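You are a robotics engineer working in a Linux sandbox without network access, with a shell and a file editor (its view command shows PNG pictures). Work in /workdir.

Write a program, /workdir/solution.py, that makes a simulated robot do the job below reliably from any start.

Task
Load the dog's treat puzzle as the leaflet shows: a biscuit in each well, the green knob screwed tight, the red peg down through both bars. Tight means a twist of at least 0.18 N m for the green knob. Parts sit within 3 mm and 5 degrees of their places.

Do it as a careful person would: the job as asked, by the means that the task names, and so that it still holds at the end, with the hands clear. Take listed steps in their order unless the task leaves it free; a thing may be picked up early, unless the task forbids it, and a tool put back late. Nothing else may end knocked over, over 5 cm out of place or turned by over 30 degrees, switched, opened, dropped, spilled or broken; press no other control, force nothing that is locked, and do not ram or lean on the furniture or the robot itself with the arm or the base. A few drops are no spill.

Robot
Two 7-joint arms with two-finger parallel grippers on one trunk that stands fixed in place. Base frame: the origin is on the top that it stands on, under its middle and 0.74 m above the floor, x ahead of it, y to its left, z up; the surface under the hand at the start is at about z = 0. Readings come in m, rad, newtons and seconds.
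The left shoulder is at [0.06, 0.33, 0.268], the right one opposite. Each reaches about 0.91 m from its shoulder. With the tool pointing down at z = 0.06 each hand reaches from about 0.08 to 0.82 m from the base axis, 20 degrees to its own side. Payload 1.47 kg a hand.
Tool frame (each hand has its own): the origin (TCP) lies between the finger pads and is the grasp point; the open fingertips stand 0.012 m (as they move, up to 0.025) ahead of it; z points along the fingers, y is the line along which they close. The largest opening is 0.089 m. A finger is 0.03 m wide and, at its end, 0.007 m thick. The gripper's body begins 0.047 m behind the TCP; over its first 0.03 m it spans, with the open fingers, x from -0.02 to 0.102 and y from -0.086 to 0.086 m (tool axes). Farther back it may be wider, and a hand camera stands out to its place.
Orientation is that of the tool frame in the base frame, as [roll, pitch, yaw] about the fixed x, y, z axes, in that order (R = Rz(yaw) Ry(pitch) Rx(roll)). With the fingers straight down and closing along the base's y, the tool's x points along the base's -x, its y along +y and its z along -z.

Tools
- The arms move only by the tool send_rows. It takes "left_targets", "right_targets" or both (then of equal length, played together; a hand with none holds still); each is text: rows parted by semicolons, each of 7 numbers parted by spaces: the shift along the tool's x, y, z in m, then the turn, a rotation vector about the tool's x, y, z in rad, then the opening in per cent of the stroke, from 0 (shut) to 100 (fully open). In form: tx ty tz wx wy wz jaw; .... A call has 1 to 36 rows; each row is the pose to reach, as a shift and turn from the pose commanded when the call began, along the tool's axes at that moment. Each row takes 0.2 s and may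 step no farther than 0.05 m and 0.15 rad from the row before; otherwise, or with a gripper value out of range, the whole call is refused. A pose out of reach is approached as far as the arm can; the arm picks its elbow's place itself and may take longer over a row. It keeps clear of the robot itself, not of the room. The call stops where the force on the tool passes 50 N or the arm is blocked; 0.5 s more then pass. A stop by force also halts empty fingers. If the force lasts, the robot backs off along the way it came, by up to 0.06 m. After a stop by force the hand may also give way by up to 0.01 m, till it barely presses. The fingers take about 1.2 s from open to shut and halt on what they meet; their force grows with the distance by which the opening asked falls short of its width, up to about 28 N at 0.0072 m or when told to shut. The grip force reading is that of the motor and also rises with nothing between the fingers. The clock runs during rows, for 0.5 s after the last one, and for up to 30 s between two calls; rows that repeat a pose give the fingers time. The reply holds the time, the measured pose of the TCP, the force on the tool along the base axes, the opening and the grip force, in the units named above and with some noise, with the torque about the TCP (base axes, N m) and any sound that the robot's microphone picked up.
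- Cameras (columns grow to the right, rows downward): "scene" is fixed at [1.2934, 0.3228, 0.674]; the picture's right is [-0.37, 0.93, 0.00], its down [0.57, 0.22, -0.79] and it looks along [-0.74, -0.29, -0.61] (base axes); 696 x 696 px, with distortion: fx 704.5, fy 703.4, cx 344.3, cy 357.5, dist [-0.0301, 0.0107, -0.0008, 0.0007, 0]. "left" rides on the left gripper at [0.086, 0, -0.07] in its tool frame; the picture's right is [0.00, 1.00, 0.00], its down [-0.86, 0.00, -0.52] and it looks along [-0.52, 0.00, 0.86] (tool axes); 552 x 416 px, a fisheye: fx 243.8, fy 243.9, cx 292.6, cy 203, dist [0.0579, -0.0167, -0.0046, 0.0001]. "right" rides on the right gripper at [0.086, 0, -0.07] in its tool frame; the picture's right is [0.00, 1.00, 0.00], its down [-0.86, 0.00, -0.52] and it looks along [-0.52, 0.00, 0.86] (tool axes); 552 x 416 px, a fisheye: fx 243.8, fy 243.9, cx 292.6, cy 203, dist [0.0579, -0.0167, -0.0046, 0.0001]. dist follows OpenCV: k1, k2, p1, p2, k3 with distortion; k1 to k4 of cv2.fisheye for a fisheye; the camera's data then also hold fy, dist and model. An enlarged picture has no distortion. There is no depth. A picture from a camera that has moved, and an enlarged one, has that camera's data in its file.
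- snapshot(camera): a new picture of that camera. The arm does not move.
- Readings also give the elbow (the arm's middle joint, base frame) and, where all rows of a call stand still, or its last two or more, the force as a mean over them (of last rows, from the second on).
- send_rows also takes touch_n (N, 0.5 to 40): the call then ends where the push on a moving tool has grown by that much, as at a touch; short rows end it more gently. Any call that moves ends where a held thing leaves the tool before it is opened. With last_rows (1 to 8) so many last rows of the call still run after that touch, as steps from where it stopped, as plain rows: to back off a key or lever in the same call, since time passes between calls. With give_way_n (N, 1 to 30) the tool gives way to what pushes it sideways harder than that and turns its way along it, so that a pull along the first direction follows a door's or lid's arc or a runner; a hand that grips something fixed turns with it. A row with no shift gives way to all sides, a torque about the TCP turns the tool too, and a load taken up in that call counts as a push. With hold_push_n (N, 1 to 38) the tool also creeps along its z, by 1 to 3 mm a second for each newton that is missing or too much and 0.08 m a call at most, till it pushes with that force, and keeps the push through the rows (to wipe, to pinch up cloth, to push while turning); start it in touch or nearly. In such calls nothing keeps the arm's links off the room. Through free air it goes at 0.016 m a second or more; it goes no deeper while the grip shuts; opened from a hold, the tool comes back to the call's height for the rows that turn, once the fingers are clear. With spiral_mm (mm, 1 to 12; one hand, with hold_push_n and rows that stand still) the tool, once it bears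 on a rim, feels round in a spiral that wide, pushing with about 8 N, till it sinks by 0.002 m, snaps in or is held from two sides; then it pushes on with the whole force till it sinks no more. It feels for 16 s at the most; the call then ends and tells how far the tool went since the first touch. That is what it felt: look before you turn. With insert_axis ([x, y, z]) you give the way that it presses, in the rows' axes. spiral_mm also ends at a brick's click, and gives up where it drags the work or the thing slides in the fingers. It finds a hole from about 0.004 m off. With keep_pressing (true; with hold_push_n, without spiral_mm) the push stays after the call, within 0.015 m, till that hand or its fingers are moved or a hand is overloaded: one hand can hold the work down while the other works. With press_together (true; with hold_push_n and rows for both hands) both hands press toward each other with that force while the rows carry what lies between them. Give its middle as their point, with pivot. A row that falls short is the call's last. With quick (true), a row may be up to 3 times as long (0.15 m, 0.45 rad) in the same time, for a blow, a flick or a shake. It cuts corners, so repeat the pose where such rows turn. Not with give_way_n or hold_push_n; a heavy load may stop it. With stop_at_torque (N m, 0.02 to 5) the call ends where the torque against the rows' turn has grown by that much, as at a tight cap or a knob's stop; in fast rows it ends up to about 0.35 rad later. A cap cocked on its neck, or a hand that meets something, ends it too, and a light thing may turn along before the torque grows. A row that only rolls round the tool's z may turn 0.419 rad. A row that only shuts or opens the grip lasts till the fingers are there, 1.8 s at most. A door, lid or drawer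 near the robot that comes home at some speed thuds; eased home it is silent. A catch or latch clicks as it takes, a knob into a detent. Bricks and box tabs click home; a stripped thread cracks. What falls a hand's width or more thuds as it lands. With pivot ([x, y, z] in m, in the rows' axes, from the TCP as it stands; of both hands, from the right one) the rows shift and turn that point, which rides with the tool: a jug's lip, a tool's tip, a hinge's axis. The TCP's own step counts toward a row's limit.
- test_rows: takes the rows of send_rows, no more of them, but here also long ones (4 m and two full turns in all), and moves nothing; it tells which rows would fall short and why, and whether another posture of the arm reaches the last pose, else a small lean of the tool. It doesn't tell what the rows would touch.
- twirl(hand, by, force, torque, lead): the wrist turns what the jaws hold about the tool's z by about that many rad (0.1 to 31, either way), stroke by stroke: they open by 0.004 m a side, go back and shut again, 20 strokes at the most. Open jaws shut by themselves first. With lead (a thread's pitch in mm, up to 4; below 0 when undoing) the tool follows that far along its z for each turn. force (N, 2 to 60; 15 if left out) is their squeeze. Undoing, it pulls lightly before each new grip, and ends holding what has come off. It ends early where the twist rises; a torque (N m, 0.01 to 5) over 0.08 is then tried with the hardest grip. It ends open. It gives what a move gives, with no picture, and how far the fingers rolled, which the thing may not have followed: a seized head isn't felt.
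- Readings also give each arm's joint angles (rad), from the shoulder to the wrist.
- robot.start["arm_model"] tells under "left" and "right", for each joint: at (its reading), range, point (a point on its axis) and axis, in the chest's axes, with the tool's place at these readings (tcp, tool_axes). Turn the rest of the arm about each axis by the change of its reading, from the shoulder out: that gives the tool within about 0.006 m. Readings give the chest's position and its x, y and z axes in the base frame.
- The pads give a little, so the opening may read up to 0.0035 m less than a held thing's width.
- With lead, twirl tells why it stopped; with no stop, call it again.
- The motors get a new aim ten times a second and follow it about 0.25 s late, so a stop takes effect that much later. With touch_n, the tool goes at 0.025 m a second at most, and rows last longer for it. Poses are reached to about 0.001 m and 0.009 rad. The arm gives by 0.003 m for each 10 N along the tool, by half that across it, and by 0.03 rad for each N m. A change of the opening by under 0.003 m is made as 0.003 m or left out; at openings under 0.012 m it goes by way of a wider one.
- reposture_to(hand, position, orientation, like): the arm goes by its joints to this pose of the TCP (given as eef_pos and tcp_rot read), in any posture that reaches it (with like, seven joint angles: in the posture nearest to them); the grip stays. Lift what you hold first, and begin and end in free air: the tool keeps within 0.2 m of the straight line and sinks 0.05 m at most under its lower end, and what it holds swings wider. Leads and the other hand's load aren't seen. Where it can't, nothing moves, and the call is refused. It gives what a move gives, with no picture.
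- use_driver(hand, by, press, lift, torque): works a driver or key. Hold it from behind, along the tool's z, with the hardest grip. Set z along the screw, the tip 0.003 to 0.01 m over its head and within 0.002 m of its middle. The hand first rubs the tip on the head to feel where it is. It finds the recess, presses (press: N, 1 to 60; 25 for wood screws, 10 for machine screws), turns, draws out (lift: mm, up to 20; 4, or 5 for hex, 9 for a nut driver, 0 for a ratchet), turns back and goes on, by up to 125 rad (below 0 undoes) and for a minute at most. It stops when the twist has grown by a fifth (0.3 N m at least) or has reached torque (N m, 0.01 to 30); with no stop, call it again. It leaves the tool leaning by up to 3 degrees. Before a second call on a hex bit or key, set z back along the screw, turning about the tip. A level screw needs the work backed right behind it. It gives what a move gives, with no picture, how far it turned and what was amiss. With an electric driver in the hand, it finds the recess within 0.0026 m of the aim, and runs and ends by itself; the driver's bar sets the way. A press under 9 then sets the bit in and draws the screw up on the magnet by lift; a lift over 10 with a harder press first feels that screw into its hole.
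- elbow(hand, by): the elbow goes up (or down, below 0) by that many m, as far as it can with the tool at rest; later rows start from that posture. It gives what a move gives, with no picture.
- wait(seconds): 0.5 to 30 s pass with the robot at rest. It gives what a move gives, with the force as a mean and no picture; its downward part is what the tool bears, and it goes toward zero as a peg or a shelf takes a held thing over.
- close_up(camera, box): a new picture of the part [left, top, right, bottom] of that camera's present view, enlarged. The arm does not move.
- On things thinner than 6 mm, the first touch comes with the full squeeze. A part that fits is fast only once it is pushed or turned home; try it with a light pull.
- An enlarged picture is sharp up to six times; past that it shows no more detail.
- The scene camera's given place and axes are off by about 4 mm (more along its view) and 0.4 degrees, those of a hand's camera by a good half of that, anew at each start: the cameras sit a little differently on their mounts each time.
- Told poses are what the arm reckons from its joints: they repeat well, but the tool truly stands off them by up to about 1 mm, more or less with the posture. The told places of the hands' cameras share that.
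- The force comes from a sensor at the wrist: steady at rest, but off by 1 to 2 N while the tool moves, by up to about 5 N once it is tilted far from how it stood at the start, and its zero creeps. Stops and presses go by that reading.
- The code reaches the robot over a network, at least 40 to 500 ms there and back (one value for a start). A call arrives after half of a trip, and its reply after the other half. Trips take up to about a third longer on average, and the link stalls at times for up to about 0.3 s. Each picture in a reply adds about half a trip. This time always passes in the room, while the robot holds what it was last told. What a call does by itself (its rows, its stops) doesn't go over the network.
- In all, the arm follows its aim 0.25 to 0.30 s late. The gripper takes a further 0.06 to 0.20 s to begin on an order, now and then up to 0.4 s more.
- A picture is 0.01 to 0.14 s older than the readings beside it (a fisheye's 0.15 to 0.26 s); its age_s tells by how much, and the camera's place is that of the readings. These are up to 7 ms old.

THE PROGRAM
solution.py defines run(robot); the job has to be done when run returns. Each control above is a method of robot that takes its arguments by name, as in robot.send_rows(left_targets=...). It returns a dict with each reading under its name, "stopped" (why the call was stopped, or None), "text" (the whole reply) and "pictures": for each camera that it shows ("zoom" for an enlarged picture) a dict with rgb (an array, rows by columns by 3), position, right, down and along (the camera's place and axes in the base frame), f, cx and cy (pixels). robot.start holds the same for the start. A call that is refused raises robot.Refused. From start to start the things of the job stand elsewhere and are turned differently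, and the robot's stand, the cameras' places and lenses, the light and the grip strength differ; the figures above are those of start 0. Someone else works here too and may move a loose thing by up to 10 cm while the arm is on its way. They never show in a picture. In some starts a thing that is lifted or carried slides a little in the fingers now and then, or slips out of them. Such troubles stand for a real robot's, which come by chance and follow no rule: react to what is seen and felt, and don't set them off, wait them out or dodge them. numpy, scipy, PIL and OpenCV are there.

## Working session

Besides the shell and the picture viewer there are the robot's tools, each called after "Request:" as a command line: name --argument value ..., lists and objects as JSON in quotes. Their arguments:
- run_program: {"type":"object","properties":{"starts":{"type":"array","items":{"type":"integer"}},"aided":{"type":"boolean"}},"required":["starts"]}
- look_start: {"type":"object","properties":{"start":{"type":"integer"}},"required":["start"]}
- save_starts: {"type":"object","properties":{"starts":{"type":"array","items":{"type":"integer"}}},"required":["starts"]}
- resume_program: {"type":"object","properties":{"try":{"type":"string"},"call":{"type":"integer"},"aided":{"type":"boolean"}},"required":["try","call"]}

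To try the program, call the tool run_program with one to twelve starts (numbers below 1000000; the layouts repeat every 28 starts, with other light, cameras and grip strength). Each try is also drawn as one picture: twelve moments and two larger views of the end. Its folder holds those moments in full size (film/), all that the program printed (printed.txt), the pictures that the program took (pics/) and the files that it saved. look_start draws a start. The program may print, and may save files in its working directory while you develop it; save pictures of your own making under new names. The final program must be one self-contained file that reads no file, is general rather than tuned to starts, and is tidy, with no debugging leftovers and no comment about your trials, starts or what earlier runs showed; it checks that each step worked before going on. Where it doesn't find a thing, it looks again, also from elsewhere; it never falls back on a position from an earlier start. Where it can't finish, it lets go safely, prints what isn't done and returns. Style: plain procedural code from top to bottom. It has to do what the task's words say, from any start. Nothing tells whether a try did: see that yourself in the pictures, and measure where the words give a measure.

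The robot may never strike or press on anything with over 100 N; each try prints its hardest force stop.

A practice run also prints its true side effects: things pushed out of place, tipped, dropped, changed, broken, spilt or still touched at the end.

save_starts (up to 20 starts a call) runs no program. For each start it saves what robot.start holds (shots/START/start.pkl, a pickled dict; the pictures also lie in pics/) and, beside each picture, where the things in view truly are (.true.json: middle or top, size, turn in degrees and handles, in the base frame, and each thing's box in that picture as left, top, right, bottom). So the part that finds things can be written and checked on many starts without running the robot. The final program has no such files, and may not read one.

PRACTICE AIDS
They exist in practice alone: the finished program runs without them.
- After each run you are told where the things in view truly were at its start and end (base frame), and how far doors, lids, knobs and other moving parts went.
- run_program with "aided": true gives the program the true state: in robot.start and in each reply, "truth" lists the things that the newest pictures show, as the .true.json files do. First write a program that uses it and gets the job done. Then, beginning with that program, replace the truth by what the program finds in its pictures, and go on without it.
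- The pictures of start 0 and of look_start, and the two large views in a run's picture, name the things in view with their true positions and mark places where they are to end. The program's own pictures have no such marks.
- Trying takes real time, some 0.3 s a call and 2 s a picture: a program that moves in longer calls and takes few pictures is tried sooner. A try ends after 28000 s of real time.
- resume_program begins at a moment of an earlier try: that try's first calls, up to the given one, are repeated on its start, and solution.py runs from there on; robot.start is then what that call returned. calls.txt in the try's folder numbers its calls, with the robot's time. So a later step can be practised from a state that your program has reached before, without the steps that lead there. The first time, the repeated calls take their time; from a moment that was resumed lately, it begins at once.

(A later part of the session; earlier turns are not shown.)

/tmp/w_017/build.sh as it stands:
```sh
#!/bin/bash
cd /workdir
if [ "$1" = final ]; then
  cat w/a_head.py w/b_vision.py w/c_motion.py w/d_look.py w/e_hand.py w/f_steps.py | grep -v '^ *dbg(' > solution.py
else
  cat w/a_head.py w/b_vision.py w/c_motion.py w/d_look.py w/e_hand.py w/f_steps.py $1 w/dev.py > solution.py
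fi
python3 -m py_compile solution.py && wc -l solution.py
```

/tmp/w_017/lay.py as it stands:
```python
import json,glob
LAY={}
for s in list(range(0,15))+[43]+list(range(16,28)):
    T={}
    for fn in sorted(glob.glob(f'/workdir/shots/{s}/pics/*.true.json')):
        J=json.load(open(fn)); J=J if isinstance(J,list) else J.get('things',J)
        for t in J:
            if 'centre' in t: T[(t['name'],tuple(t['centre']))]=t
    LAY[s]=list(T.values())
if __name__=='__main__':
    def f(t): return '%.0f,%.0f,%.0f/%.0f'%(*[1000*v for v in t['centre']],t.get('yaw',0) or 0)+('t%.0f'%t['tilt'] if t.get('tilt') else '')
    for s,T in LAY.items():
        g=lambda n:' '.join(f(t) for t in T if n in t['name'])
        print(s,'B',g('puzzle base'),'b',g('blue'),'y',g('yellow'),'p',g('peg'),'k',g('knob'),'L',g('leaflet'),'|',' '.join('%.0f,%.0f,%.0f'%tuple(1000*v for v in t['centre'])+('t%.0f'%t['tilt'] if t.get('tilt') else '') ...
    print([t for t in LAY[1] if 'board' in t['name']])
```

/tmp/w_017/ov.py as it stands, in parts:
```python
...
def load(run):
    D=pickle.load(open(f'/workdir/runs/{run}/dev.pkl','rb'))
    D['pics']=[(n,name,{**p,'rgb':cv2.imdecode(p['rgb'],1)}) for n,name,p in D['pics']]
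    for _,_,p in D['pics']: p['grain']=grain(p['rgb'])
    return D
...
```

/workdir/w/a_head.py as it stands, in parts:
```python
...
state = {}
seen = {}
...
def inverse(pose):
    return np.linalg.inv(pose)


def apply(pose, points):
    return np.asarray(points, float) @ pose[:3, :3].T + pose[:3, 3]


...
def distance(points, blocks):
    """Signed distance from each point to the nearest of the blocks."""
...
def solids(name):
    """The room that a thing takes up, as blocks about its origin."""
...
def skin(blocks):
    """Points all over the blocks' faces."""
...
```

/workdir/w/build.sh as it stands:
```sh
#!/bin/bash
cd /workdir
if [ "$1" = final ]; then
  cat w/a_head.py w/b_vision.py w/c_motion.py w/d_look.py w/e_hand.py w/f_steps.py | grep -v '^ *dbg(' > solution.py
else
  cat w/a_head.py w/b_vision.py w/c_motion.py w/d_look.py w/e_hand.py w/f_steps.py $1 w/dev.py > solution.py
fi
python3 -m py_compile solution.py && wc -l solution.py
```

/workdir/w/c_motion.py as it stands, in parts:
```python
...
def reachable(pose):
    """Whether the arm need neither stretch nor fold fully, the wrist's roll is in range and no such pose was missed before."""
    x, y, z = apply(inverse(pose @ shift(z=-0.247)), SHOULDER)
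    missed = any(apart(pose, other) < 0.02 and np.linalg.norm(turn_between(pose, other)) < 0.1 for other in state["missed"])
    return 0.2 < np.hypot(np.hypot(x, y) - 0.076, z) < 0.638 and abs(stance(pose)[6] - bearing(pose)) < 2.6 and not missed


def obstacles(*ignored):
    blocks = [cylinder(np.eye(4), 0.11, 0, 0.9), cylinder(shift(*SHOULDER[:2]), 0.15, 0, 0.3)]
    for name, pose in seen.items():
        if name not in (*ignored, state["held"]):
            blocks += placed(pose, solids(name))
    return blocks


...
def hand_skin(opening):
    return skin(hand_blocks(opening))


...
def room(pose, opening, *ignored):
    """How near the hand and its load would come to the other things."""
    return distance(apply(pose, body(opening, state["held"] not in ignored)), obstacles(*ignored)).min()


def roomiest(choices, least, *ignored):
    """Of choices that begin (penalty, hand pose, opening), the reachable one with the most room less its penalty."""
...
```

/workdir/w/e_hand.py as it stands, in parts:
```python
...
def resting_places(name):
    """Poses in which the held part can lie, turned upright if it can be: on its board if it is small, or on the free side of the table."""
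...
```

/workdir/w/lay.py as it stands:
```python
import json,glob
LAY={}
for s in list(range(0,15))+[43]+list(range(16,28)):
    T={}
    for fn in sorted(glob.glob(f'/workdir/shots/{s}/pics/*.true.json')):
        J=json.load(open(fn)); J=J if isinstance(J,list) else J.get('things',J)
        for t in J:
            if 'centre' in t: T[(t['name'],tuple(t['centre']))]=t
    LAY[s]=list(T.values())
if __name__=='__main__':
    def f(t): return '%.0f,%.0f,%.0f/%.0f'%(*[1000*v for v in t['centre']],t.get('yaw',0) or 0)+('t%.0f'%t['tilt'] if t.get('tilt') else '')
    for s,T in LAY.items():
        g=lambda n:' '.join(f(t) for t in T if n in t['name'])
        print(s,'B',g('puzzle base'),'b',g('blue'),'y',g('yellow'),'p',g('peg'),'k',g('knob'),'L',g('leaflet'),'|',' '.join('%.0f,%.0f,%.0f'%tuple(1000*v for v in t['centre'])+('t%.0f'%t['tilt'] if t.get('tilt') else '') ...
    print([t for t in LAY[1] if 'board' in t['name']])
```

```bash
cd /workdir; cat > w/t14.py <<'EOF'
exec(open('/workdir/w/t8.py').read().split("if __name__")[0])
def restore(run,n):
    D=pickle.load(open(f'/workdir/runs/{run}/dev.pkl','rb')); a,b,c=pickle.loads(D['snap'][n]); state.update(a); seen.clear(); seen.update(b); state['reading']=c; return D
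for run,n in (('022_start13',81),('022_start27',76),('022_start20',299),('022_start22',76),('022_start24',71)):
    restore(run,n); name=state['held']; choices=[]; t=time.time()
    for order,pose in enumerate(resting_places(name)):
        if distance(apply(pose, skin(solids(name))), obstacles("board")).min() > 0.03:
            choices.append((0.00002 * order, pose @ inverse(state["grip"]), state["width"] + 0.014))
    b=roomiest(choices,0.002,name)
    print(run,name,'board' in seen,len(choices),sum(reachable(c[1]) for c in choices),b and (b[1][:3,3].round(3),b[1][:3,2].round(2),(b[1]@state['grip'])[:3,2].round(2),room(b[1],b[2],name).round(4)),'%.1f'%(time.time()-t), 'low', min(apply(c[1],hand_skin(round(c[2],3)))[:,2].min() for c in choices[-4:]).round(4))
EOF
python3 w/t14.py
```

```text
022_start13 knob True 40 26 (array([0.533, 0.22 , 0.029]), array([ 0.84, -0.  , -0.54]), array([ 1.  , -0.01,  0.03]), np.float64(0.0515)) 0.1 low 0.0029
022_start27 knob True 40 26 (array([0.533, 0.22 , 0.028]), array([ 0.84, -0.  , -0.54]), array([ 1.  , -0.01,  0.02]), np.float64(0.0364)) 0.0 low 0.0021
022_start20 biscuit 1 True 44 30 (array([0.525, 0.22 , 0.019]), array([ 0.84, -0.  , -0.54]), array([ 1.  , -0.  ,  0.03]), np.float64(0.0556)) 0.1 low -0.0073
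022_start22 knob True 40 26 (array([0.562, 0.22 , 0.032]), array([-0.54, -0.  , -0.84]), array([-0.  , -0.01,  1.  ]), np.float64(0.0659)) 0.1 low 0.0039
022_start24 knob True 40 26 (array([0.562, 0.22 , 0.032]), array([-0.54, -0.  , -0.84]), array([ 0.  , -0.01,  1.  ]), np.float64(0.0755)) 0.1 low 0.0039
```

```bash
cd /workdir; w/build.sh
```

```text
1384 solution.py
```

Request:
run_program --starts '[0,2,4,6,7,9,10,11,13,25]' --aided true

```text
start 0: the program ran to its end; ended at 757 s after 390 calls; force stops 0; side effects: none; picture: runs/023_start0/film.png
truly, at the start (base frame, m): treat puzzle base middle [0.582, 0.007, 0.042], turned 176.0 degrees; blue bar middle [0.855, 0.065, 0.024], turned 180.0 degrees; yellow bar middle [0.834, -0.063, 0.018], turned 148.0 degrees; dog biscuit middle [0.279, -0.176, 0.007], turned -161.0 degrees; dog biscuit middle [0.17, 0.071, 0.007], turned 119.0 degrees; dog biscuit middle [0.24, 0.005, 0.013], turned -149.0 degrees; dog biscuit middle [0.277, 0.062, 0.013], turned -180.0 degrees; red peg middle [0.292, -0.033, 0.014], turned 166.0 degrees; green knob middle [0.34, -0.052, 0.019], turned -165.0 degrees; treat puzzle leaflet middle [0.543, -0.245, 0.133], turned -179.0 degrees; coffee maker water tank middle [0.552, -0.49, 0.277], turned 90.0 degrees; biscuit board middle [0.31, 0.02, 0.014], turned 180.0 degrees; capsule coffee maker cord middle [0.44, -0.543, 0.189]; capsule coffee maker socket switch middle [0.398, -0.554, 0.309], turned to 9.0 degrees (shut -9.0, open 9.0); capsule coffee maker middle [0.65, -0.49, 0.285], turned 90.0 degrees; capsule coffee maker plug middle [0.406, -0.58, 0.275], turned 90.0 degrees
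truly, at the end (base frame, m): treat puzzle base middle [0.582, 0.007, 0.042], turned 176.0 degrees; blue bar middle [0.583, 0.007, 0.048], turned 176.0 degrees; yellow bar middle [0.582, 0.007, 0.064], turned 176.0 degrees; dog biscuit middle [0.66, 0.002, 0.05], turned -174.0 degrees; dog biscuit middle [0.504, 0.013, 0.05], turned 115.0 degrees; dog biscuit middle [0.66, 0.002, 0.03], turned -115.0 degrees; dog biscuit middle [0.503, 0.013, 0.03], turned 177.0 degrees; red peg middle [0.536, 0.01, 0.059], turned -21.0 degrees; green knob middle [0.582, 0.007, 0.082], turned -177.0 degrees; treat puzzle leaflet middle [0.543, -0.245, 0.133], turned -179.0 degrees; capsule coffee maker socket switch middle [0.398, -0.554, 0.309], turned to 9.0 degrees (shut -9.0, open 9.0); biscuit board middle [0.31, 0.02, 0.014], turned 180.0 degrees; capsule coffee maker plug middle [0.406, -0.58, 0.275], turned 90.0 degrees; bar board middle [0.855, 0.02, 0.007], turned 180.0 degrees; capsule coffee maker cord middle [0.44, -0.543, 0.189]
truly, parts that move: capsule coffee maker socket switch turns from -9 (shut) to 9 (open) degrees: 9 at the start, 9 to 9 on the way, 9 at the end
Trouble: the fingers miss the biscuit
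The puzzle is loaded.

start 2: the program ran to its end; ended at 803 s after 450 calls; force stops 0; side effects: none; picture: runs/023_start2/film.png
truly, at the start (base frame, m): treat puzzle base middle [0.587, -0.009, 0.042], turned -178.0 degrees; blue bar middle [0.855, 0.065, 0.024], turned 180.0 degrees; yellow bar middle [0.855, -0.025, 0.02], turned 180.0 degrees; dog biscuit middle [0.37, 0.08, 0.013], turned 180.0 degrees; dog biscuit middle [0.246, -0.125, 0.007], turned 7.0 degrees; dog biscuit middle [0.123, 0.029, 0.007], turned 6.0 degrees; dog biscuit middle [0.37, 0.02, 0.013], turned 180.0 degrees; red peg middle [0.269, -0.056, 0.039], turned 122.0 degrees; green knob middle [0.345, -0.04, 0.019], turned 180.0 degrees; coffee maker water tank middle [0.552, -0.49, 0.277], turned 90.0 degrees; treat puzzle leaflet middle [0.632, -0.264, 0.133], turned 179.0 degrees; biscuit board middle [0.31, 0.02, 0.014], turned 180.0 degrees; capsule coffee maker cord middle [0.44, -0.543, 0.189]; capsule coffee maker middle [0.65, -0.49, 0.285], turned 90.0 degrees; coffee maker lid middle [0.721, -0.49, 0.399], turned to -0.0 degrees (shut 0.0, open 85.0)
truly, at the end (base frame, m): treat puzzle base middle [0.587, -0.009, 0.042], turned -178.0 degrees; blue bar middle [0.587, -0.01, 0.048], turned -178.0 degrees; yellow bar middle [0.587, -0.01, 0.064], turned -178.0 degrees; dog biscuit middle [0.508, -0.012, 0.03], turned -178.0 degrees; dog biscuit middle [0.662, -0.006, 0.05], turned 5.0 degrees; dog biscuit middle [0.509, -0.013, 0.05], turned 3.0 degrees; dog biscuit middle [0.664, -0.006, 0.03], turned 92.0 degrees; red peg middle [0.541, -0.011, 0.059], turned 121.0 degrees; green knob middle [0.587, -0.009, 0.082], turned 161.0 degrees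; treat puzzle leaflet middle [0.632, -0.264, 0.133], turned 179.0 degrees; biscuit board middle [0.31, 0.02, 0.014], turned 180.0 degrees; bar board middle [0.855, 0.02, 0.007], turned 180.0 degrees; capsule coffee maker cord middle [0.44, -0.543, 0.189]
truly, parts that move: coffee maker lid turns from 0 (shut) to 85 (open) degrees: -0 at the start, -0 to -0 on the way, -0 at the end
Trouble: the fingers miss the biscuit
Trouble: the arm stopped: stopped in row 5 (left hand): the held thing left the tool; the commanded pose is now the measured one
Trouble: the arm stopped: stopped in row 5 (left hand): the held thing left the tool; the commanded pose is now the measured one
Trouble: the arm stopped: stopped in row 5 (left hand): the held thing left the tool; the commanded pose is now the measured one
The puzzle is loaded.

start 4: the program ran to its end; ended at 884 s after 395 calls; force stops 0; side effects: none; picture: runs/023_start4/film.png
truly, at the start (base frame, m): treat puzzle base middle [0.57, 0.02, 0.042], turned 180.0 degrees; blue bar middle [0.854, 0.06, 0.024], turned 178.0 degrees; yellow bar middle [0.851, -0.03, 0.02], turned 178.0 degrees; dog biscuit middle [0.179, 0.022, 0.007], turned 135.0 degrees; dog biscuit middle [0.157, 0.161, 0.007], turned -24.0 degrees; dog biscuit middle [0.279, -0.194, 0.007], turned 7.0 degrees; dog biscuit middle [0.283, 0.037, 0.013], turned 111.0 degrees; red peg middle [0.245, 0.022, 0.014], turned -23.0 degrees; green knob middle [0.325, -0.061, 0.019], turned -81.0 degrees; treat puzzle leaflet middle [0.574, -0.259, 0.133], turned -178.0 degrees; coffee maker water tank middle [0.552, -0.49, 0.277], turned 90.0 degrees; biscuit board middle [0.31, 0.02, 0.014], turned 180.0 degrees; capsule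 coffee maker cord middle [0.44, -0.543, 0.189]; capsule coffee maker middle [0.65, -0.49, 0.285], turned 90.0 degrees
truly, at the end (base frame, m): treat puzzle base middle [0.57, 0.02, 0.042], turned 180.0 degrees; blue bar middle [0.57, 0.02, 0.048], turned -180.0 degrees; yellow bar middle [0.57, 0.02, 0.064], turned -180.0 degrees; dog biscuit middle [0.491, 0.02, 0.03], turned 131.0 degrees; dog biscuit middle [0.492, 0.02, 0.05], turned -112.0 degrees; dog biscuit middle [0.647, 0.019, 0.05], turned 12.0 degrees; dog biscuit middle [0.647, 0.02, 0.03], turned 111.0 degrees; red peg middle [0.525, 0.02, 0.059], turned 28.0 degrees; green knob middle [0.57, 0.02, 0.082], turned -94.0 degrees; biscuit board middle [0.31, 0.02, 0.014], turned 180.0 degrees; treat puzzle leaflet middle [0.574, -0.259, 0.133], turned -178.0 degrees; bar board middle [0.853, 0.015, 0.007], turned 178.0 degrees; capsule coffee maker cord middle [0.44, -0.543, 0.189]
The puzzle is loaded.

start 6: the program ran to its end; ended at 680 s after 368 calls; force stops 0; side effects: none; picture: runs/023_start6/film.png
truly, at the start (base frame, m): treat puzzle base middle [0.58, -0.01, 0.042], turned 177.0 degrees; blue bar middle [0.839, 0.079, 0.024], turned -3.0 degrees; yellow bar middle [0.858, -0.024, 0.02], turned -179.0 degrees; dog biscuit middle [0.229, 0.001, 0.013], turned 178.0 degrees; dog biscuit middle [0.31, 0.08, 0.013], turned 180.0 degrees; dog biscuit middle [0.287, -0.104, 0.007], turned 17.0 degrees; dog biscuit middle [0.37, 0.02, 0.013], turned 180.0 degrees; red peg middle [0.277, 0.022, 0.014], turned 51.0 degrees; green knob middle [0.312, -0.041, 0.019], turned 72.0 degrees; treat puzzle leaflet middle [0.594, -0.237, 0.133], turned 175.0 degrees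; coffee maker water tank middle [0.552, -0.49, 0.277], turned 90.0 degrees; coffee maker brew button middle [0.625, -0.46, 0.372], slid to -0.0 (shut 0.0, open 0.003); biscuit board middle [0.31, 0.02, 0.014], turned 180.0 degrees; capsule coffee maker cord middle [0.44, -0.543, 0.189]; capsule coffee maker middle [0.65, -0.49, 0.285], turned 90.0 degrees; coffee maker power button middle [0.625, -0.52, 0.372], slid to -0.0 (shut 0.0, open 0.003)
truly, at the end (base frame, m): treat puzzle base middle [0.58, -0.01, 0.042], turned 177.0 degrees; blue bar middle [0.58, -0.01, 0.048], turned 177.0 degrees; yellow bar middle [0.58, -0.01, 0.064], turned 177.0 degrees; dog biscuit middle [0.657, -0.014, 0.03], turned -164.0 degrees; dog biscuit middle [0.655, -0.015, 0.05], turned 177.0 degrees; dog biscuit middle [0.501, -0.006, 0.05], turned 109.0 degrees; dog biscuit middle [0.5, -0.004, 0.03], turned 178.0 degrees; red peg middle [0.535, -0.008, 0.059], turned 76.0 degrees; green knob middle [0.58, -0.01, 0.082], turned 48.0 degrees; treat puzzle leaflet middle [0.594, -0.237, 0.133], turned 175.0 degrees; biscuit board middle [0.31, 0.02, 0.014], turned 180.0 degrees; bar board middle [0.857, 0.021, 0.007], turned -179.0 degrees; capsule coffee maker cord middle [0.44, -0.543, 0.189]
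truly, parts that move: coffee maker brew button slides from 0 (shut) to 3 (open) mm: -0 at the start, -0 to -0 on the way, -0 at the end; coffee maker power button slides from 0 (shut) to 3 (open) mm: -0 at the start, -0 to -0 on the way, -0 at the end
The puzzle is loaded.

start 7: the program ran to its end; ended at 783 s after 390 calls; force stops 0; side effects: none; picture: runs/023_start7/film.png
truly, at the start (base frame, m): treat puzzle base middle [0.587, 0.002, 0.042], turned -175.0 degrees; blue bar middle [0.855, 0.065, 0.024], turned 180.0 degrees; yellow bar middle [0.855, -0.025, 0.02], turned 180.0 degrees; dog biscuit middle [0.168, 0.141, 0.007], turned -123.0 degrees; dog biscuit middle [0.139, 0.091, 0.007], turned -13.0 degrees; dog biscuit middle [0.142, -0.037, 0.007], turned -10.0 degrees; dog biscuit middle [0.37, 0.02, 0.013], turned 180.0 degrees; red peg middle [0.294, -0.058, 0.014], turned -59.0 degrees; green knob middle [0.345, -0.04, 0.019], turned 180.0 degrees; treat puzzle leaflet middle [0.551, -0.249, 0.133], turned -178.0 degrees; biscuit board middle [0.31, 0.02, 0.014], turned 180.0 degrees; coffee maker water tank middle [0.552, -0.49, 0.277], turned 90.0 degrees; coffee maker brew button middle [0.625, -0.46, 0.372], slid to -0.0 (shut 0.0, open 0.003)
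truly, at the end (base frame, m): treat puzzle base middle [0.587, 0.002, 0.042], turned -175.0 degrees; blue bar middle [0.587, 0.002, 0.048], turned -174.0 degrees; yellow bar middle [0.587, 0.002, 0.064], turned -175.0 degrees; dog biscuit middle [0.664, 0.009, 0.05], turned 146.0 degrees; dog biscuit middle [0.507, -0.006, 0.05], turned -6.0 degrees; dog biscuit middle [0.507, -0.005, 0.03], turned -4.0 degrees; dog biscuit middle [0.664, 0.009, 0.03], turned 175.0 degrees; red peg middle [0.54, -0.003, 0.059], turned 72.0 degrees; green knob middle [0.587, 0.002, 0.082], turned 158.0 degrees; treat puzzle leaflet middle [0.551, -0.249, 0.133], turned -178.0 degrees; biscuit board middle [0.31, 0.02, 0.014], turned 180.0 degrees; bar board middle [0.855, 0.02, 0.007], turned 180.0 degrees; capsule coffee maker cord middle [0.44, -0.543, 0.189]
truly, parts that move: coffee maker brew button slides from 0 (shut) to 3 (open) mm: -0 at the start, -0 to -0 on the way, -0 at the end
The puzzle is loaded.

start 9: the program ran to its end; ended at 988 s after 567 calls; force stops 0; side effects: none; picture: runs/023_start9/film.png
truly, at the start (base frame, m): treat puzzle base middle [0.583, -0.01, 0.042], turned -176.0 degrees; blue bar middle [0.832, 0.05, 0.024], turned -7.0 degrees; yellow bar middle [0.832, -0.054, 0.02], turned 175.0 degrees; dog biscuit middle [0.243, 0.091, 0.013], turned -79.0 degrees; dog biscuit middle [0.27, -0.096, 0.007], turned -63.0 degrees; dog biscuit middle [0.133, 0.033, 0.007], turned 57.0 degrees; dog biscuit middle [0.37, 0.02, 0.013], turned 180.0 degrees; red peg middle [0.292, -0.022, 0.014], turned -5.0 degrees; green knob middle [0.345, -0.04, 0.019], turned 180.0 degrees; biscuit board middle [0.31, 0.02, 0.014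], turned 180.0 degrees; coffee maker water tank middle [0.552, -0.49, 0.277], turned 90.0 degrees; treat puzzle leaflet middle [0.648, -0.257, 0.133], turned -177.0 degrees; coffee maker brew button middle [0.625, -0.46, 0.372], slid to -0.0 (shut 0.0, open 0.003); capsule coffee maker cord middle [0.44, -0.543, 0.189]; capsule coffee maker plug middle [0.406, -0.58, 0.275], turned 90.0 degrees
truly, at the end (base frame, m): treat puzzle base middle [0.583, -0.01, 0.042], turned -176.0 degrees; blue bar middle [0.583, -0.01, 0.048], turned -176.0 degrees; yellow bar middle [0.583, -0.01, 0.064], turned -177.0 degrees; dog biscuit middle [0.66, -0.006, 0.05], turned -77.0 degrees; dog biscuit middle [0.505, -0.014, 0.03], turned 52.0 degrees; dog biscuit middle [0.505, -0.015, 0.05], turned 53.0 degrees; dog biscuit middle [0.659, -0.005, 0.03], turned -178.0 degrees; red peg middle [0.537, -0.013, 0.059], turned 1.0 degrees; green knob middle [0.583, -0.01, 0.082], turned 170.0 degrees; treat puzzle leaflet middle [0.648, -0.257, 0.133], turned -177.0 degrees; biscuit board middle [0.31, 0.02, 0.014], turned 180.0 degrees; capsule coffee maker plug middle [0.406, -0.58, 0.275], turned 90.0 degrees; bar board middle [0.854, 0.023, 0.007], turned 178.0 degrees; capsule coffee maker cord middle [0.44, -0.543, 0.189]
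truly, parts that move: coffee maker brew button slides from 0 (shut) to 3 (open) mm: -0 at the start, -0 to -0 on the way, -0 at the end
Trouble: the fingers cannot get at the biscuit
Trouble: the arm stopped: stopped in row 4 (left hand): the held thing left the tool; the commanded pose is now the measured one
Trouble: the arm stopped: stopped in row 5 (left hand): the held thing left the tool; the commanded pose is now the measured one
The puzzle is loaded.

start 10: the program ran to its end; ended at 898 s after 458 calls; force stops 0; side effects: none; picture: runs/023_start10/film.png
truly, at the start (base frame, m): treat puzzle base middle [0.57, 0.02, 0.042], turned 180.0 degrees; blue bar middle [0.831, 0.075, 0.024], turned 165.0 degrees; yellow bar middle [0.856, -0.025, 0.02], turned -180.0 degrees; dog biscuit middle [0.37, 0.08, 0.013], turned 180.0 degrees; dog biscuit middle [0.603, 0.145, 0.007], turned 13.0 degrees; dog biscuit middle [0.123, 0.061, 0.007], turned -152.0 degrees; dog biscuit middle [0.37, 0.02, 0.013], turned 180.0 degrees; red peg middle [0.26, -0.035, 0.039], turned 180.0 degrees; green knob middle [0.345, -0.04, 0.019], turned 180.0 degrees; biscuit board middle [0.31, 0.02, 0.014], turned 180.0 degrees; treat puzzle leaflet middle [0.548, -0.273, 0.133], turned 170.0 degrees; coffee maker water tank middle [0.552, -0.49, 0.277], turned 90.0 degrees; coffee maker brew button middle [0.625, -0.46, 0.372], slid to -0.0 (shut 0.0, open 0.003)
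truly, at the end (base frame, m): treat puzzle base middle [0.569, 0.02, 0.042], turned 180.0 degrees; blue bar middle [0.57, 0.02, 0.048], turned 180.0 degrees; yellow bar middle [0.57, 0.02, 0.064], turned 180.0 degrees; dog biscuit middle [0.489, 0.02, 0.03], turned 180.0 degrees; dog biscuit middle [0.648, 0.02, 0.049], turned -49.0 degrees; dog biscuit middle [0.494, 0.02, 0.049], turned -151.0 degrees; dog biscuit middle [0.646, 0.02, 0.03], turned -180.0 degrees; red peg middle [0.524, 0.02, 0.059], turned -171.0 degrees; green knob middle [0.569, 0.02, 0.082], turned 162.0 degrees; biscuit board middle [0.31, 0.02, 0.014], turned 180.0 degrees; treat puzzle leaflet middle [0.548, -0.273, 0.133], turned 170.0 degrees; capsule coffee maker cord middle [0.44, -0.543, 0.189]; bar board middle [0.856, 0.02, 0.007], turned -180.0 degrees
truly, parts that move: coffee maker brew button slides from 0 (shut) to 3 (open) mm: -0 at the start, -0 to -0 on the way, -0 at the end
Trouble: the fingers cannot get at the biscuit
Trouble: the arm stopped: stopped in row 5 (left hand): the held thing left the tool; the commanded pose is now the measured one
The puzzle is loaded.

start 11: the program ran to its end; ended at 1074 s after 605 calls; force stops 0; side effects: none; picture: runs/023_start11/film.png
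truly, at the start (base frame, m): treat puzzle base middle [0.572, 0.001, 0.042], turned -179.0 degrees; blue bar middle [0.855, 0.065, 0.024], turned 180.0 degrees; yellow bar middle [0.82, -0.037, 0.02], turned 172.0 degrees; dog biscuit middle [0.264, 0.087, 0.013], turned -2.0 degrees; dog biscuit middle [0.329, -0.145, 0.007], turned 45.0 degrees; dog biscuit middle [0.28, 0.256, 0.007], turned 120.0 degrees; dog biscuit middle [0.25, 0.023, 0.013], turned -110.0 degrees; red peg middle [0.292, -0.023, 0.014], turned -7.0 degrees; green knob middle [0.345, -0.04, 0.019], turned 180.0 degrees; coffee maker water tank middle [0.552, -0.49, 0.277], turned 90.0 degrees; treat puzzle leaflet middle [0.659, -0.256, 0.133], turned -177.0 degrees; coffee maker brew button middle [0.625, -0.46, 0.372], slid to -0.0 (shut 0.0, open 0.003); capsule coffee maker socket switch middle [0.398, -0.554, 0.309], turned to 9.0 degrees (shut -9.0, open 9.0); biscuit board middle [0.31, 0.02, 0.014], turned 180.0 degrees; capsule coffee maker cord middle [0.44, -0.543, 0.189]; capsule coffee maker plug middle [0.406, -0.58, 0.275], turned 90.0 degrees
truly, at the end (base frame, m): treat puzzle base middle [0.572, 0.001, 0.042], turned -179.0 degrees; blue bar middle [0.572, 0.001, 0.048], turned -179.0 degrees; yellow bar middle [0.572, 0.002, 0.064], turned -179.0 degrees; dog biscuit middle [0.652, 0.002, 0.05], turned -78.0 degrees; dog biscuit middle [0.649, 0.002, 0.03], turned 40.0 degrees; dog biscuit middle [0.496, 0.0, 0.05], turned 118.0 degrees; dog biscuit middle [0.494, 0.001, 0.03], turned -110.0 degrees; red peg middle [0.288, -0.022, 0.014], turned -7.0 degrees; green knob middle [0.572, 0.001, 0.082], turned 133.0 degrees; capsule coffee maker socket switch middle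 [0.398, -0.554, 0.309], turned to 9.0 degrees (shut -9.0, open 9.0); capsule coffee maker plug middle [0.406, -0.58, 0.275], turned 90.0 degrees; treat puzzle leaflet middle [0.659, -0.256, 0.133], turned -177.0 degrees; biscuit board middle [0.31, 0.02, 0.014], turned 180.0 degrees; capsule coffee maker cord middle [0.44, -0.543, 0.189]; bar board middle [0.855, 0.02, 0.007], turned 180.0 degrees
truly, parts that move: coffee maker brew button slides from 0 (shut) to 3 (open) mm: -0 at the start, -0 to -0 on the way, -0 at the end; capsule coffee maker socket switch turns from -9 (shut) to 9 (open) degrees: 9 at the start, 9 to 9 on the way, 9 at the end
Trouble: the fingers meet something on the way to the peg
Trouble: the fingers meet something on the way to the peg
Trouble: the fingers meet something on the way to the peg
Trouble: the fingers meet something on the way to the peg
Trouble: the fingers meet something on the way to the peg
Trouble: the fingers meet something on the way to the peg
Trouble: the fingers meet something on the way to the peg
Trouble: the fingers meet something on the way to the peg
Not done: the peg through both bars

start 13: the program ran to its end; ended at 792 s after 363 calls; force stops 0; side effects: none; picture: runs/023_start13/film.png
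truly, at the start (base frame, m): treat puzzle base middle [0.579, 0.007, 0.042], turned -178.0 degrees; blue bar middle [0.855, 0.062, 0.024], turned 178.0 degrees; yellow bar middle [0.852, -0.028, 0.02], turned 178.0 degrees; dog biscuit middle [0.67, 0.151, 0.007], turned 142.0 degrees; dog biscuit middle [0.173, -0.047, 0.007], turned -78.0 degrees; dog biscuit middle [0.144, 0.116, 0.007], turned -109.0 degrees; dog biscuit middle [0.37, 0.02, 0.013], turned 180.0 degrees; red peg middle [0.271, 0.025, 0.014], turned 129.0 degrees; green knob middle [0.309, -0.036, 0.019], turned -113.0 degrees; treat puzzle leaflet middle [0.587, -0.262, 0.133], turned 177.0 degrees; coffee maker water tank middle [0.552, -0.49, 0.277], turned 90.0 degrees; capsule coffee maker cord middle [0.44, -0.543, 0.189]; biscuit board middle [0.31, 0.02, 0.014], turned 180.0 degrees; coffee maker brew button middle [0.625, -0.46, 0.372], slid to -0.0 (shut 0.0, open 0.003); capsule coffee maker middle [0.65, -0.49, 0.285], turned 90.0 degrees; coffee maker power button middle [0.625, -0.52, 0.372], slid to -0.0 (shut 0.0, open 0.003)
truly, at the end (base frame, m): treat puzzle base middle [0.579, 0.007, 0.042], turned -178.0 degrees; blue bar middle [0.58, 0.008, 0.048], turned -178.0 degrees; yellow bar middle [0.58, 0.007, 0.064], turned -178.0 degrees; dog biscuit middle [0.657, 0.01, 0.03], turned 142.0 degrees; dog biscuit middle [0.657, 0.009, 0.05], turned -80.0 degrees; dog biscuit middle [0.501, 0.005, 0.05], turned -79.0 degrees; dog biscuit middle [0.501, 0.006, 0.03], turned -177.0 degrees; red peg middle [0.534, 0.006, 0.059], turned 10.0 degrees; green knob middle [0.579, 0.007, 0.082], turned -125.0 degrees; treat puzzle leaflet middle [0.587, -0.262, 0.133], turned 177.0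 degrees; biscuit board middle [0.31, 0.02, 0.014], turned 180.0 degrees; bar board middle [0.853, 0.017, 0.007], turned 178.0 degrees; capsule coffee maker cord middle [0.44, -0.543, 0.189]
truly, parts that move: coffee maker brew button slides from 0 (shut) to 3 (open) mm: -0 at the start, -0 to -0 on the way, -0 at the end; coffee maker power button slides from 0 (shut) to 3 (open) mm: -0 at the start, -0 to -0 on the way, -0 at the end
The puzzle is loaded.

start 25: the program ran to its end; ended at 832 s after 405 calls; force stops 0; side effects: none; picture: runs/023_start25/film.png
truly, at the start (base frame, m): treat puzzle base middle [0.579, -0.005, 0.042], turned -180.0 degrees; blue bar middle [0.86, 0.061, 0.024], turned -180.0 degrees; yellow bar middle [0.854, -0.003, 0.02], turned -179.0 degrees; dog biscuit middle [0.37, 0.08, 0.013], turned 180.0 degrees; dog biscuit middle [0.244, 0.051, 0.013], turned -132.0 degrees; dog biscuit middle [0.328, -0.148, 0.007], turned -86.0 degrees; dog biscuit middle [0.37, 0.02, 0.013], turned 180.0 degrees; red peg middle [0.26, -0.056, 0.039], turned 25.0 degrees; green knob middle [0.345, -0.04, 0.019], turned 180.0 degrees; biscuit board middle [0.31, 0.02, 0.014], turned 180.0 degrees; treat puzzle leaflet middle [0.657, -0.247, 0.133], turned -175.0 degrees; coffee maker water tank middle [0.552, -0.49, 0.277], turned 90.0 degrees; coffee maker brew button middle [0.625, -0.46, 0.372], slid to -0.0 (shut 0.0, open 0.003); capsule coffee maker cord middle [0.44, -0.543, 0.189]
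truly, at the end (base frame, m): treat puzzle base middle [0.578, -0.004, 0.042], turned -180.0 degrees; blue bar middle [0.578, -0.005, 0.048], turned -179.0 degrees; yellow bar middle [0.578, -0.005, 0.064], turned -179.0 degrees; dog biscuit middle [0.654, -0.005, 0.05], turned -179.0 degrees; dog biscuit middle [0.656, -0.003, 0.03], turned -132.0 degrees; dog biscuit middle [0.5, -0.006, 0.05], turned -87.0 degrees; dog biscuit middle [0.498, -0.004, 0.03], turned 176.0 degrees; red peg middle [0.532, -0.005, 0.059], turned 29.0 degrees; green knob middle [0.578, -0.004, 0.082], turned 165.0 degrees; treat puzzle leaflet middle [0.657, -0.247, 0.133], turned -175.0 degrees; biscuit board middle [0.31, 0.02, 0.014], turned 180.0 degrees; capsule coffee maker plug middle [0.406, -0.58, 0.275], turned 90.0 degrees; bar board middle [0.86, 0.016, 0.007], turned -180.0 degrees; capsule coffee maker cord middle [0.44, -0.543, 0.189]
truly, parts that move: coffee maker brew button slides from 0 (shut) to 3 (open) mm: -0 at the start, -0 to -0 on the way, -0 at the end
Trouble: the fingers cannot get at the biscuit
The puzzle is loaded.
```

```bash
cd /workdir; cat w/lg.sh; cat w/why.py | head -20; grep -nE "peg|TROUBLE" runs/023_start11/log.txt | cut -c1-170 | sed -n 1,22p
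```

```text
#!/bin/bash
grep -v "send_rows\|look \|   wait\|scan\|measure \|calib view\|\] board" /workdir/runs/$1*/log.txt -h | sed 's/np.float64//g; s/\(\.[0-9]\{4\}\)[0-9]*/\1/g' | cut -c1-${2:-200}
import sys,pickle
D=pickle.load(open(f'/workdir/runs/{sys.argv[1]}/dev.pkl','rb'))
for i,c in enumerate(D['calls']):
    r=c[2]
    extra=[l for l in r['text'].split('\n') if l and not l.startswith(('right_','left_','chest','clock','left joints allow','fingers rolled','strokes','stopped: stopped in row')) ] if 'left_eef_pos' in r else []
    if extra: print(i+1,r['left_eef_pos'],r['left_tcp_rot'],r['left_joint angles'],' | '.join(extra).replace('left hand out of reach, approached as far as the arm can','OOR')[:230])
36:[17] scan peg 0.7827 0.2825,-0.0355,0.0250 y-0.3 t0.0
494:[343] look peg f 645.1000
497:[346] look peg f 637.4000
498:[346] measure peg [['0.88'], ['0.91']]
499:[346] locate peg 0.2850,-0.0439,0.0172 y-102.4 t82.4 0.9848
500:[346] take peg (0.0, '0.2836,-0.0512,0.0373 y-100.4 t17.2', 0.034, np.float64(0.009555469250413303))
503:[349] look peg f 1346.9000
504:[349] still peg 0.2847,-0.0434,0.0163 y-102.5 t82.4 0.9573 moved 0.0011
507:[351] TROUBLE the fingers meet something on the way to the peg
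511:[355] look peg f 530.1000
514:[358] look peg f 519.6000
515:[358] measure peg [['0.89'], ['0.90']]
516:[358] locate peg 0.2846,-0.0439,0.0165 y-102.3 t81.8 0.9265
528:[366] seated peg 0.2415,0.0420,-0.0645 y77.2 t81.8
543:[377] look peg f 532.2000
546:[380] look peg f 520.8000
547:[380] measure peg [['0.86'], ['0.90']]
548:[380] locate peg 0.2845,-0.0437,0.0160 y-102.2 t81.3 0.8958
549:[380] take peg (0.0, '0.2833,-0.0510,0.0361 y-100.0 t17.2', 0.034, np.float64(0.009279010670011197))
552:[383] look peg f 1362.4000
553:[383] still peg 0.2846,-0.0430,0.0158 y-102.5 t81.3 0.9236 moved 0.0007
556:[385] TROUBLE the fingers meet something on the way to the peg
```

```bash
cd /workdir; sed -n 500,508p runs/023_start11/log.txt | cut -c1-260; python3 w/ov.py 023_start11 peg 343 384 0.7
```

```text
[346] take peg (0.0, '0.2836,-0.0512,0.0373 y-100.4 t17.2', 0.034, np.float64(0.009555469250413303))
[347]    send_rows {} n15 686.0000 [0.2837, -0.0514, 0.0828] [-3.138, 0.298, -1.753] F [0.0, 0.2, 0.2] gap 0.0345 0.1000 J7 -1.0350  5.4s
[348]    wait {'seconds': 0.8} n1 687.4000 [0.2837, -0.0513, 0.0828] [-3.138, 0.298, -1.751] F [0.0, 0.4, 0.2] gap 0.0345 0.1000 J7 -1.0330  1.2s
[349] look peg f 1346.9000
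[349] still peg 0.2847,-0.0434,0.0163 y-102.5 t82.4 0.9573 moved 0.0011
[350]    send_rows {} n1 689.4000 [0.282, -0.0508, 0.0715] [3.14, 0.302, -1.753] F [0.1, 0.3, 0.0] gap 0.0345 0.0000 J7 -1.0400  1.2s
[351]    send_rows {'touch_n': 4} n9 691.4000 [0.2824, -0.0513, 0.054] [3.138, 0.302, -1.753] F [-0.1, 0.3, 0.9] gap 0.0345 0.2000 J7 -1.0510 stopped in row 7 (left hand): the force on the tool changed by as much as was asked; the commanded pose now lies on th
[351] TROUBLE the fingers meet something on the way to the peg
[352]    send_rows {} n4 692.9000 [0.2825, -0.05, 0.1142] [3.141, 0.298, -1.752] F [0.3, 0.6, -0.1] gap 0.0345 0.1000 J7 -1.0160  1.2s
```

View /workdir/w/m.png

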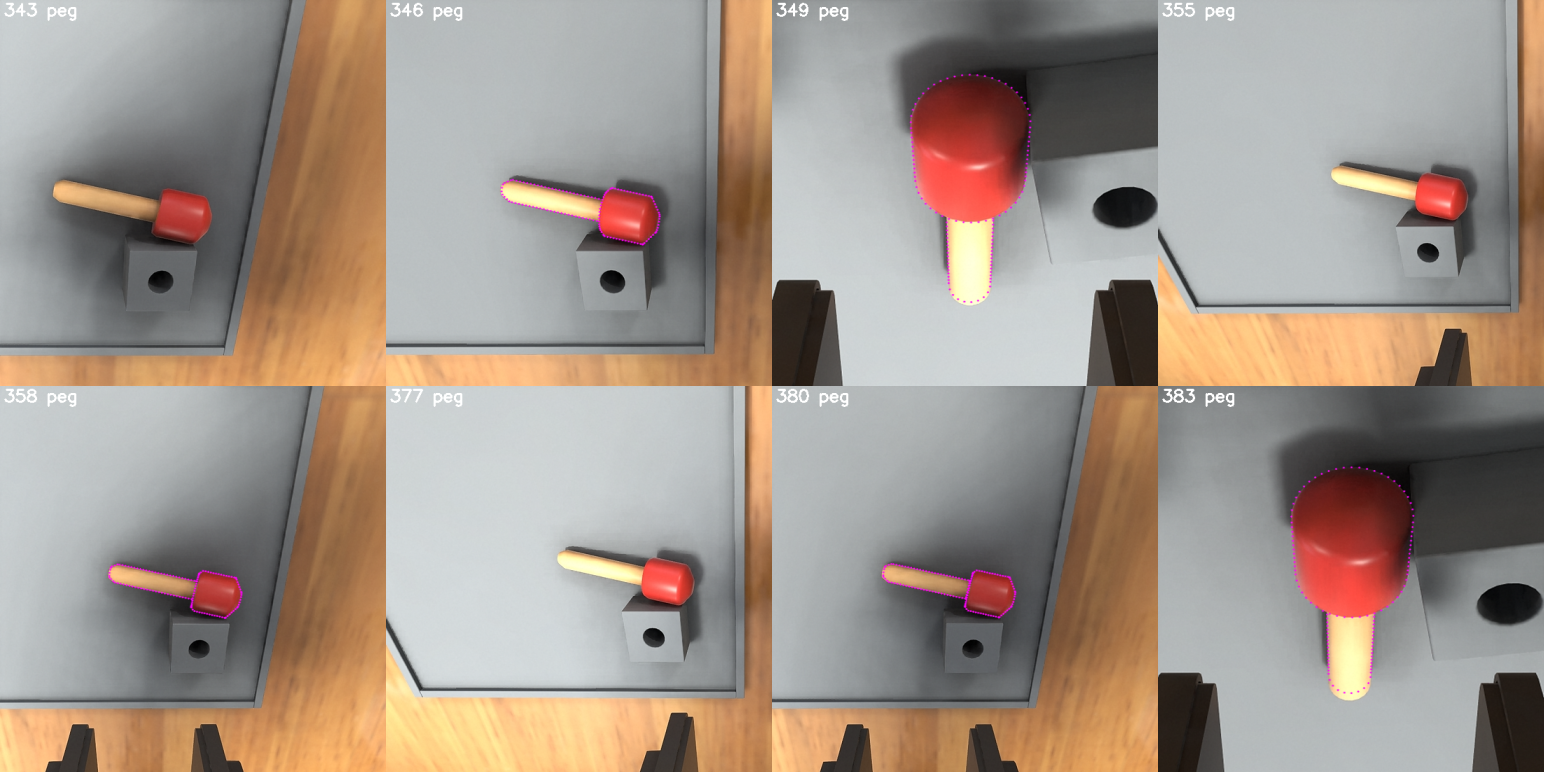

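```bash
cd /workdir; for s in 0 2 4 6 7 9 10 11 13 25; do echo "$s: $(grep -E "scan fit board|scan board" runs/023_start$s/log.txt | cut -c1-70 | tr '\n' '|')"; done
```

```text
0: [20] scan board 0.4221 0.4546,0.0186,0.0090 y-0.2 t0.0|[24] scan board 0.3258 0.8246,0.0966,0.0090 y5.4 t0.0|[24] scan board 0.3241 0.8746,0.1026,0.0090 y8.2 t0.0|[26] scan board 0.6023 0.8786,0.0186,0.0090 y-0.2 t0.0|[26] scan board 0.5887 0.8286,0.0186,0.0090 y-0.2 t0.0|[28] scan board 0.9366 0.3086,0.0186,0.0090 y-0.2 t0.0|[28] scan fit board 0.8681 0.3082,0.0188,0.0090 y179.9 t0.0|
2: [13] scan board 0.3487 0.4546,0.0086,0.0090 y-5.8 t0.0|[13] scan fit board 0.3487 0.4497,0.0084,0.0090 y82.9 t0.0|[13] scan board 0.3249 0.5486,-0.0074,0.0090 y2.6 t0.0|[13] scan fit board 0.2968 0.5497,-0.0109,0.0090 y92.2 t0.0|[24] scan board 0.3179 0.4566,0.0146,0.0090 y-3.0 t0.0|[24] scan fit board 0.3179 0.4590,0.0130,0.0090 y-2.4 t0.0|[28] scan board 0.3480 0.8266,0.0986,0.0090 y5.4 t0.0|[28] scan board 0.3271 0.8766,0.1026,0.0090 y5.4 t0.0|[30] scan board 0.7127 0.8286,0.0186,0.0090 y-0.2 t0.0|[30] scan board 0.6998 0.8806,0.0186,0.0090 y-0.2 t0.0|[32] scan board 0.9012 0.3086,0.0206,0.0090 y-0.2 t0.0|[32] scan fit board 0.8681 0.3089,0.0197,0.0090 y179.8 t0.0|
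4: [9] scan board 0.3283 0.4586,0.0226,0.0090 y-0.2 t0.0|[9] scan fit board 0.3209 0.4640,0.0259,0.0090 y179.9 t0.0|[21] scan board 0.3982 0.4546,0.0206,0.0090 y-0.2 t0.0|[21] scan fit board 0.3982 0.4529,0.0234,0.0090 y2.1 t0.0|[27] scan board 0.3361 0.8246,0.0986,0.0090 y5.4 t0.0|[27] scan board 0.3112 0.8706,0.1046,0.0090 y8.2 t0.0|[30] scan board 0.7061 0.8266,0.0166,0.0090 y-3.0 t0.0|[30] scan board 0.6785 0.8786,0.0146,0.0090 y-3.0 t0.0|[32] scan board 0.9408 0.3086,0.0206,0.0090 y-0.2 t0.0|[32] scan fit board 0.8189 0.3095,0.0203,0.0090 y179.9 t0.0|
6: [12] scan board 0.3851 0.4526,0.0146,0.0090 y-3.0 t0.0|[12] scan fit board 0.3241 0.4511,0.0170,0.0090 y87.7 t0.0|[23] scan board 0.3729 0.4506,0.0186,0.0090 y-3.0 t0.0|[23] scan fit board 0.3729 0.4497,0.0188,0.0090 y-93.0 t0.0|[27] scan board 0.3582 0.8286,0.0986,0.0090 y5.4 t0.0|[27] scan board 0.3330 0.8766,0.1046,0.0090 y8.2 t0.0|[29] scan board 0.6971 0.8306,0.0206,0.0090 y-0.2 t0.0|[29] scan board 0.6831 0.8806,0.0206,0.0090 y2.6 t0.0|[31] scan board 0.9166 0.3066,0.0206,0.0090 y-0.2 t0.0|[31] scan fit board 0.8264 0.3061,0.0198,0.0090 y-179.8 t0.0|
7: [21] scan board 0.3773 0.4526,0.0186,0.0090 y-0.2 t0.0|[25] scan board 0.3425 0.8246,0.0966,0.0090 y5.4 t0.0|[25] scan board 0.3287 0.8746,0.1026,0.0090 y5.4 t0.0|[27] scan board 0.7124 0.8286,0.0186,0.0090 y-0.2 t0.0|[27] scan board 0.6992 0.8806,0.0186,0.0090 y-0.2 t0.0|[29] scan board 0.9100 0.3106,0.0206,0.0090 y-0.2 t0.0|[29] scan fit board 0.8663 0.3100,0.0210,0.0090 y179.9 t0.0|
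9: [14] scan board 0.3209 0.4566,0.0206,0.0090 y-0.2 t0.0|[14] scan fit board 0.2668 0.4504,0.0186,0.0090 y179.0 t0.0|[23] scan board 0.4989 0.8786,0.0246,0.0090 y-3.0 t0.0|[23] scan board 0.3811 0.8246,0.0266,0.0090 y-3.0 t0.0|[30] scan board 0.3411 0.8166,0.0946,0.0090 y8.2 t0.0|[30] scan board 0.3066 0.8746,0.1026,0.0090 y8.2 t0.0|[36] scan board 0.6478 0.3086,0.0206,0.0090 y-0.2 t0.0|[36] scan fit board 0.6478 0.3095,0.0176,0.0090 y179.0 t0.0|
10: [30] scan board 0.3823 0.4586,0.0206,0.0090 y-0.2 t0.0|[43] scan board 0.3535 0.8246,0.1006,0.0090 y5.4 t0.0|[43] scan board 0.3263 0.8766,0.1066,0.0090 y5.4 t0.0|[53] scan board 0.7001 0.8826,0.0206,0.0090 y-0.2 t0.0|[53] scan board 0.6580 0.8306,0.0206,0.0090 y-0.2 t0.0|[57] scan board 0.9412 0.3106,0.0186,0.0090 y-0.2 t0.0|[57] scan fit board 0.7862 0.3109,0.0200,0.0090 y179.9 t0.0|
11: [11] scan board 0.4550 0.5286,0.0046,0.0090 y2.6 t0.0|[11] scan board 0.4522 0.4566,0.0186,0.0090 y-0.2 t0.0|[13] scan board 0.6438 0.8686,0.0206,0.0090 y-0.2 t0.0|[13] scan board 0.5350 0.8266,0.0206,0.0090 y-0.2 t0.0|[15] scan board 0.3328 0.8246,0.0986,0.0090 y2.6 t0.0|[15] scan board 0.3280 0.8666,0.1026,0.0090 y5.4 t0.0|[17] scan board 0.6673 0.3026,0.0246,0.0090 y-0.2 t0.0|[17] scan fit board 0.6141 0.3039,0.0209,0.0090 y-90.0 t0.0|
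13: [13] scan board 0.4663 0.4526,0.0186,0.0090 y-0.2 t0.0|[16] scan board 0.7003 0.8326,0.0166,0.0090 y-3.0 t0.0|[16] scan board 0.6792 0.8826,0.0146,0.0090 y-3.0 t0.0|[18] scan board 0.3289 0.8326,0.1006,0.0090 y2.6 t0.0|[18] scan board 0.3148 0.8766,0.1046,0.0090 y5.4 t0.0|[20] scan board 0.6435 0.3126,0.0226,0.0090 y-0.2 t0.0|[20] scan fit board 0.4842 0.3148,0.0189,0.0090 y-89.9 t0.0|[20] scan board 0.3864 0.3126,0.0686,0.0090 y-0.2 t0.0|[24] scan board 0.8133 0.3126,0.0186,0.0090 y-0.2 t0.0|[24] scan fit board 0.6952 0.3110,0.0173,0.0090 y-180.0 t0.0|
25: [13] scan board 0.3846 0.4566,0.0146,0.0090 y-3.0 t0.0|[13] scan fit board 0.3839 0.4549,0.0165,0.0090 y87.5 t0.0|[24] scan board 0.3878 0.4586,0.0146,0.0090 y-3.0 t0.0|[28] scan board 0.3554 0.8866,0.1166,0.0090 y-0.2 t0.0|[28] scan board 0.3468 0.8346,0.1166,0.0090 y-0.2 t0.0|[30] scan board 0.7113 0.8866,0.0146,0.0090 y-0.2 t0.0|[30] scan board 0.7069 0.8346,0.0146,0.0090 y-0.2 t0.0|[32] scan board 0.8788 0.3106,0.0206,0.0090 y-0.2 t0.0|[32] scan fit board 0.8370 0.3106,0.0199,0.0090 y179.6 t0.0|
```

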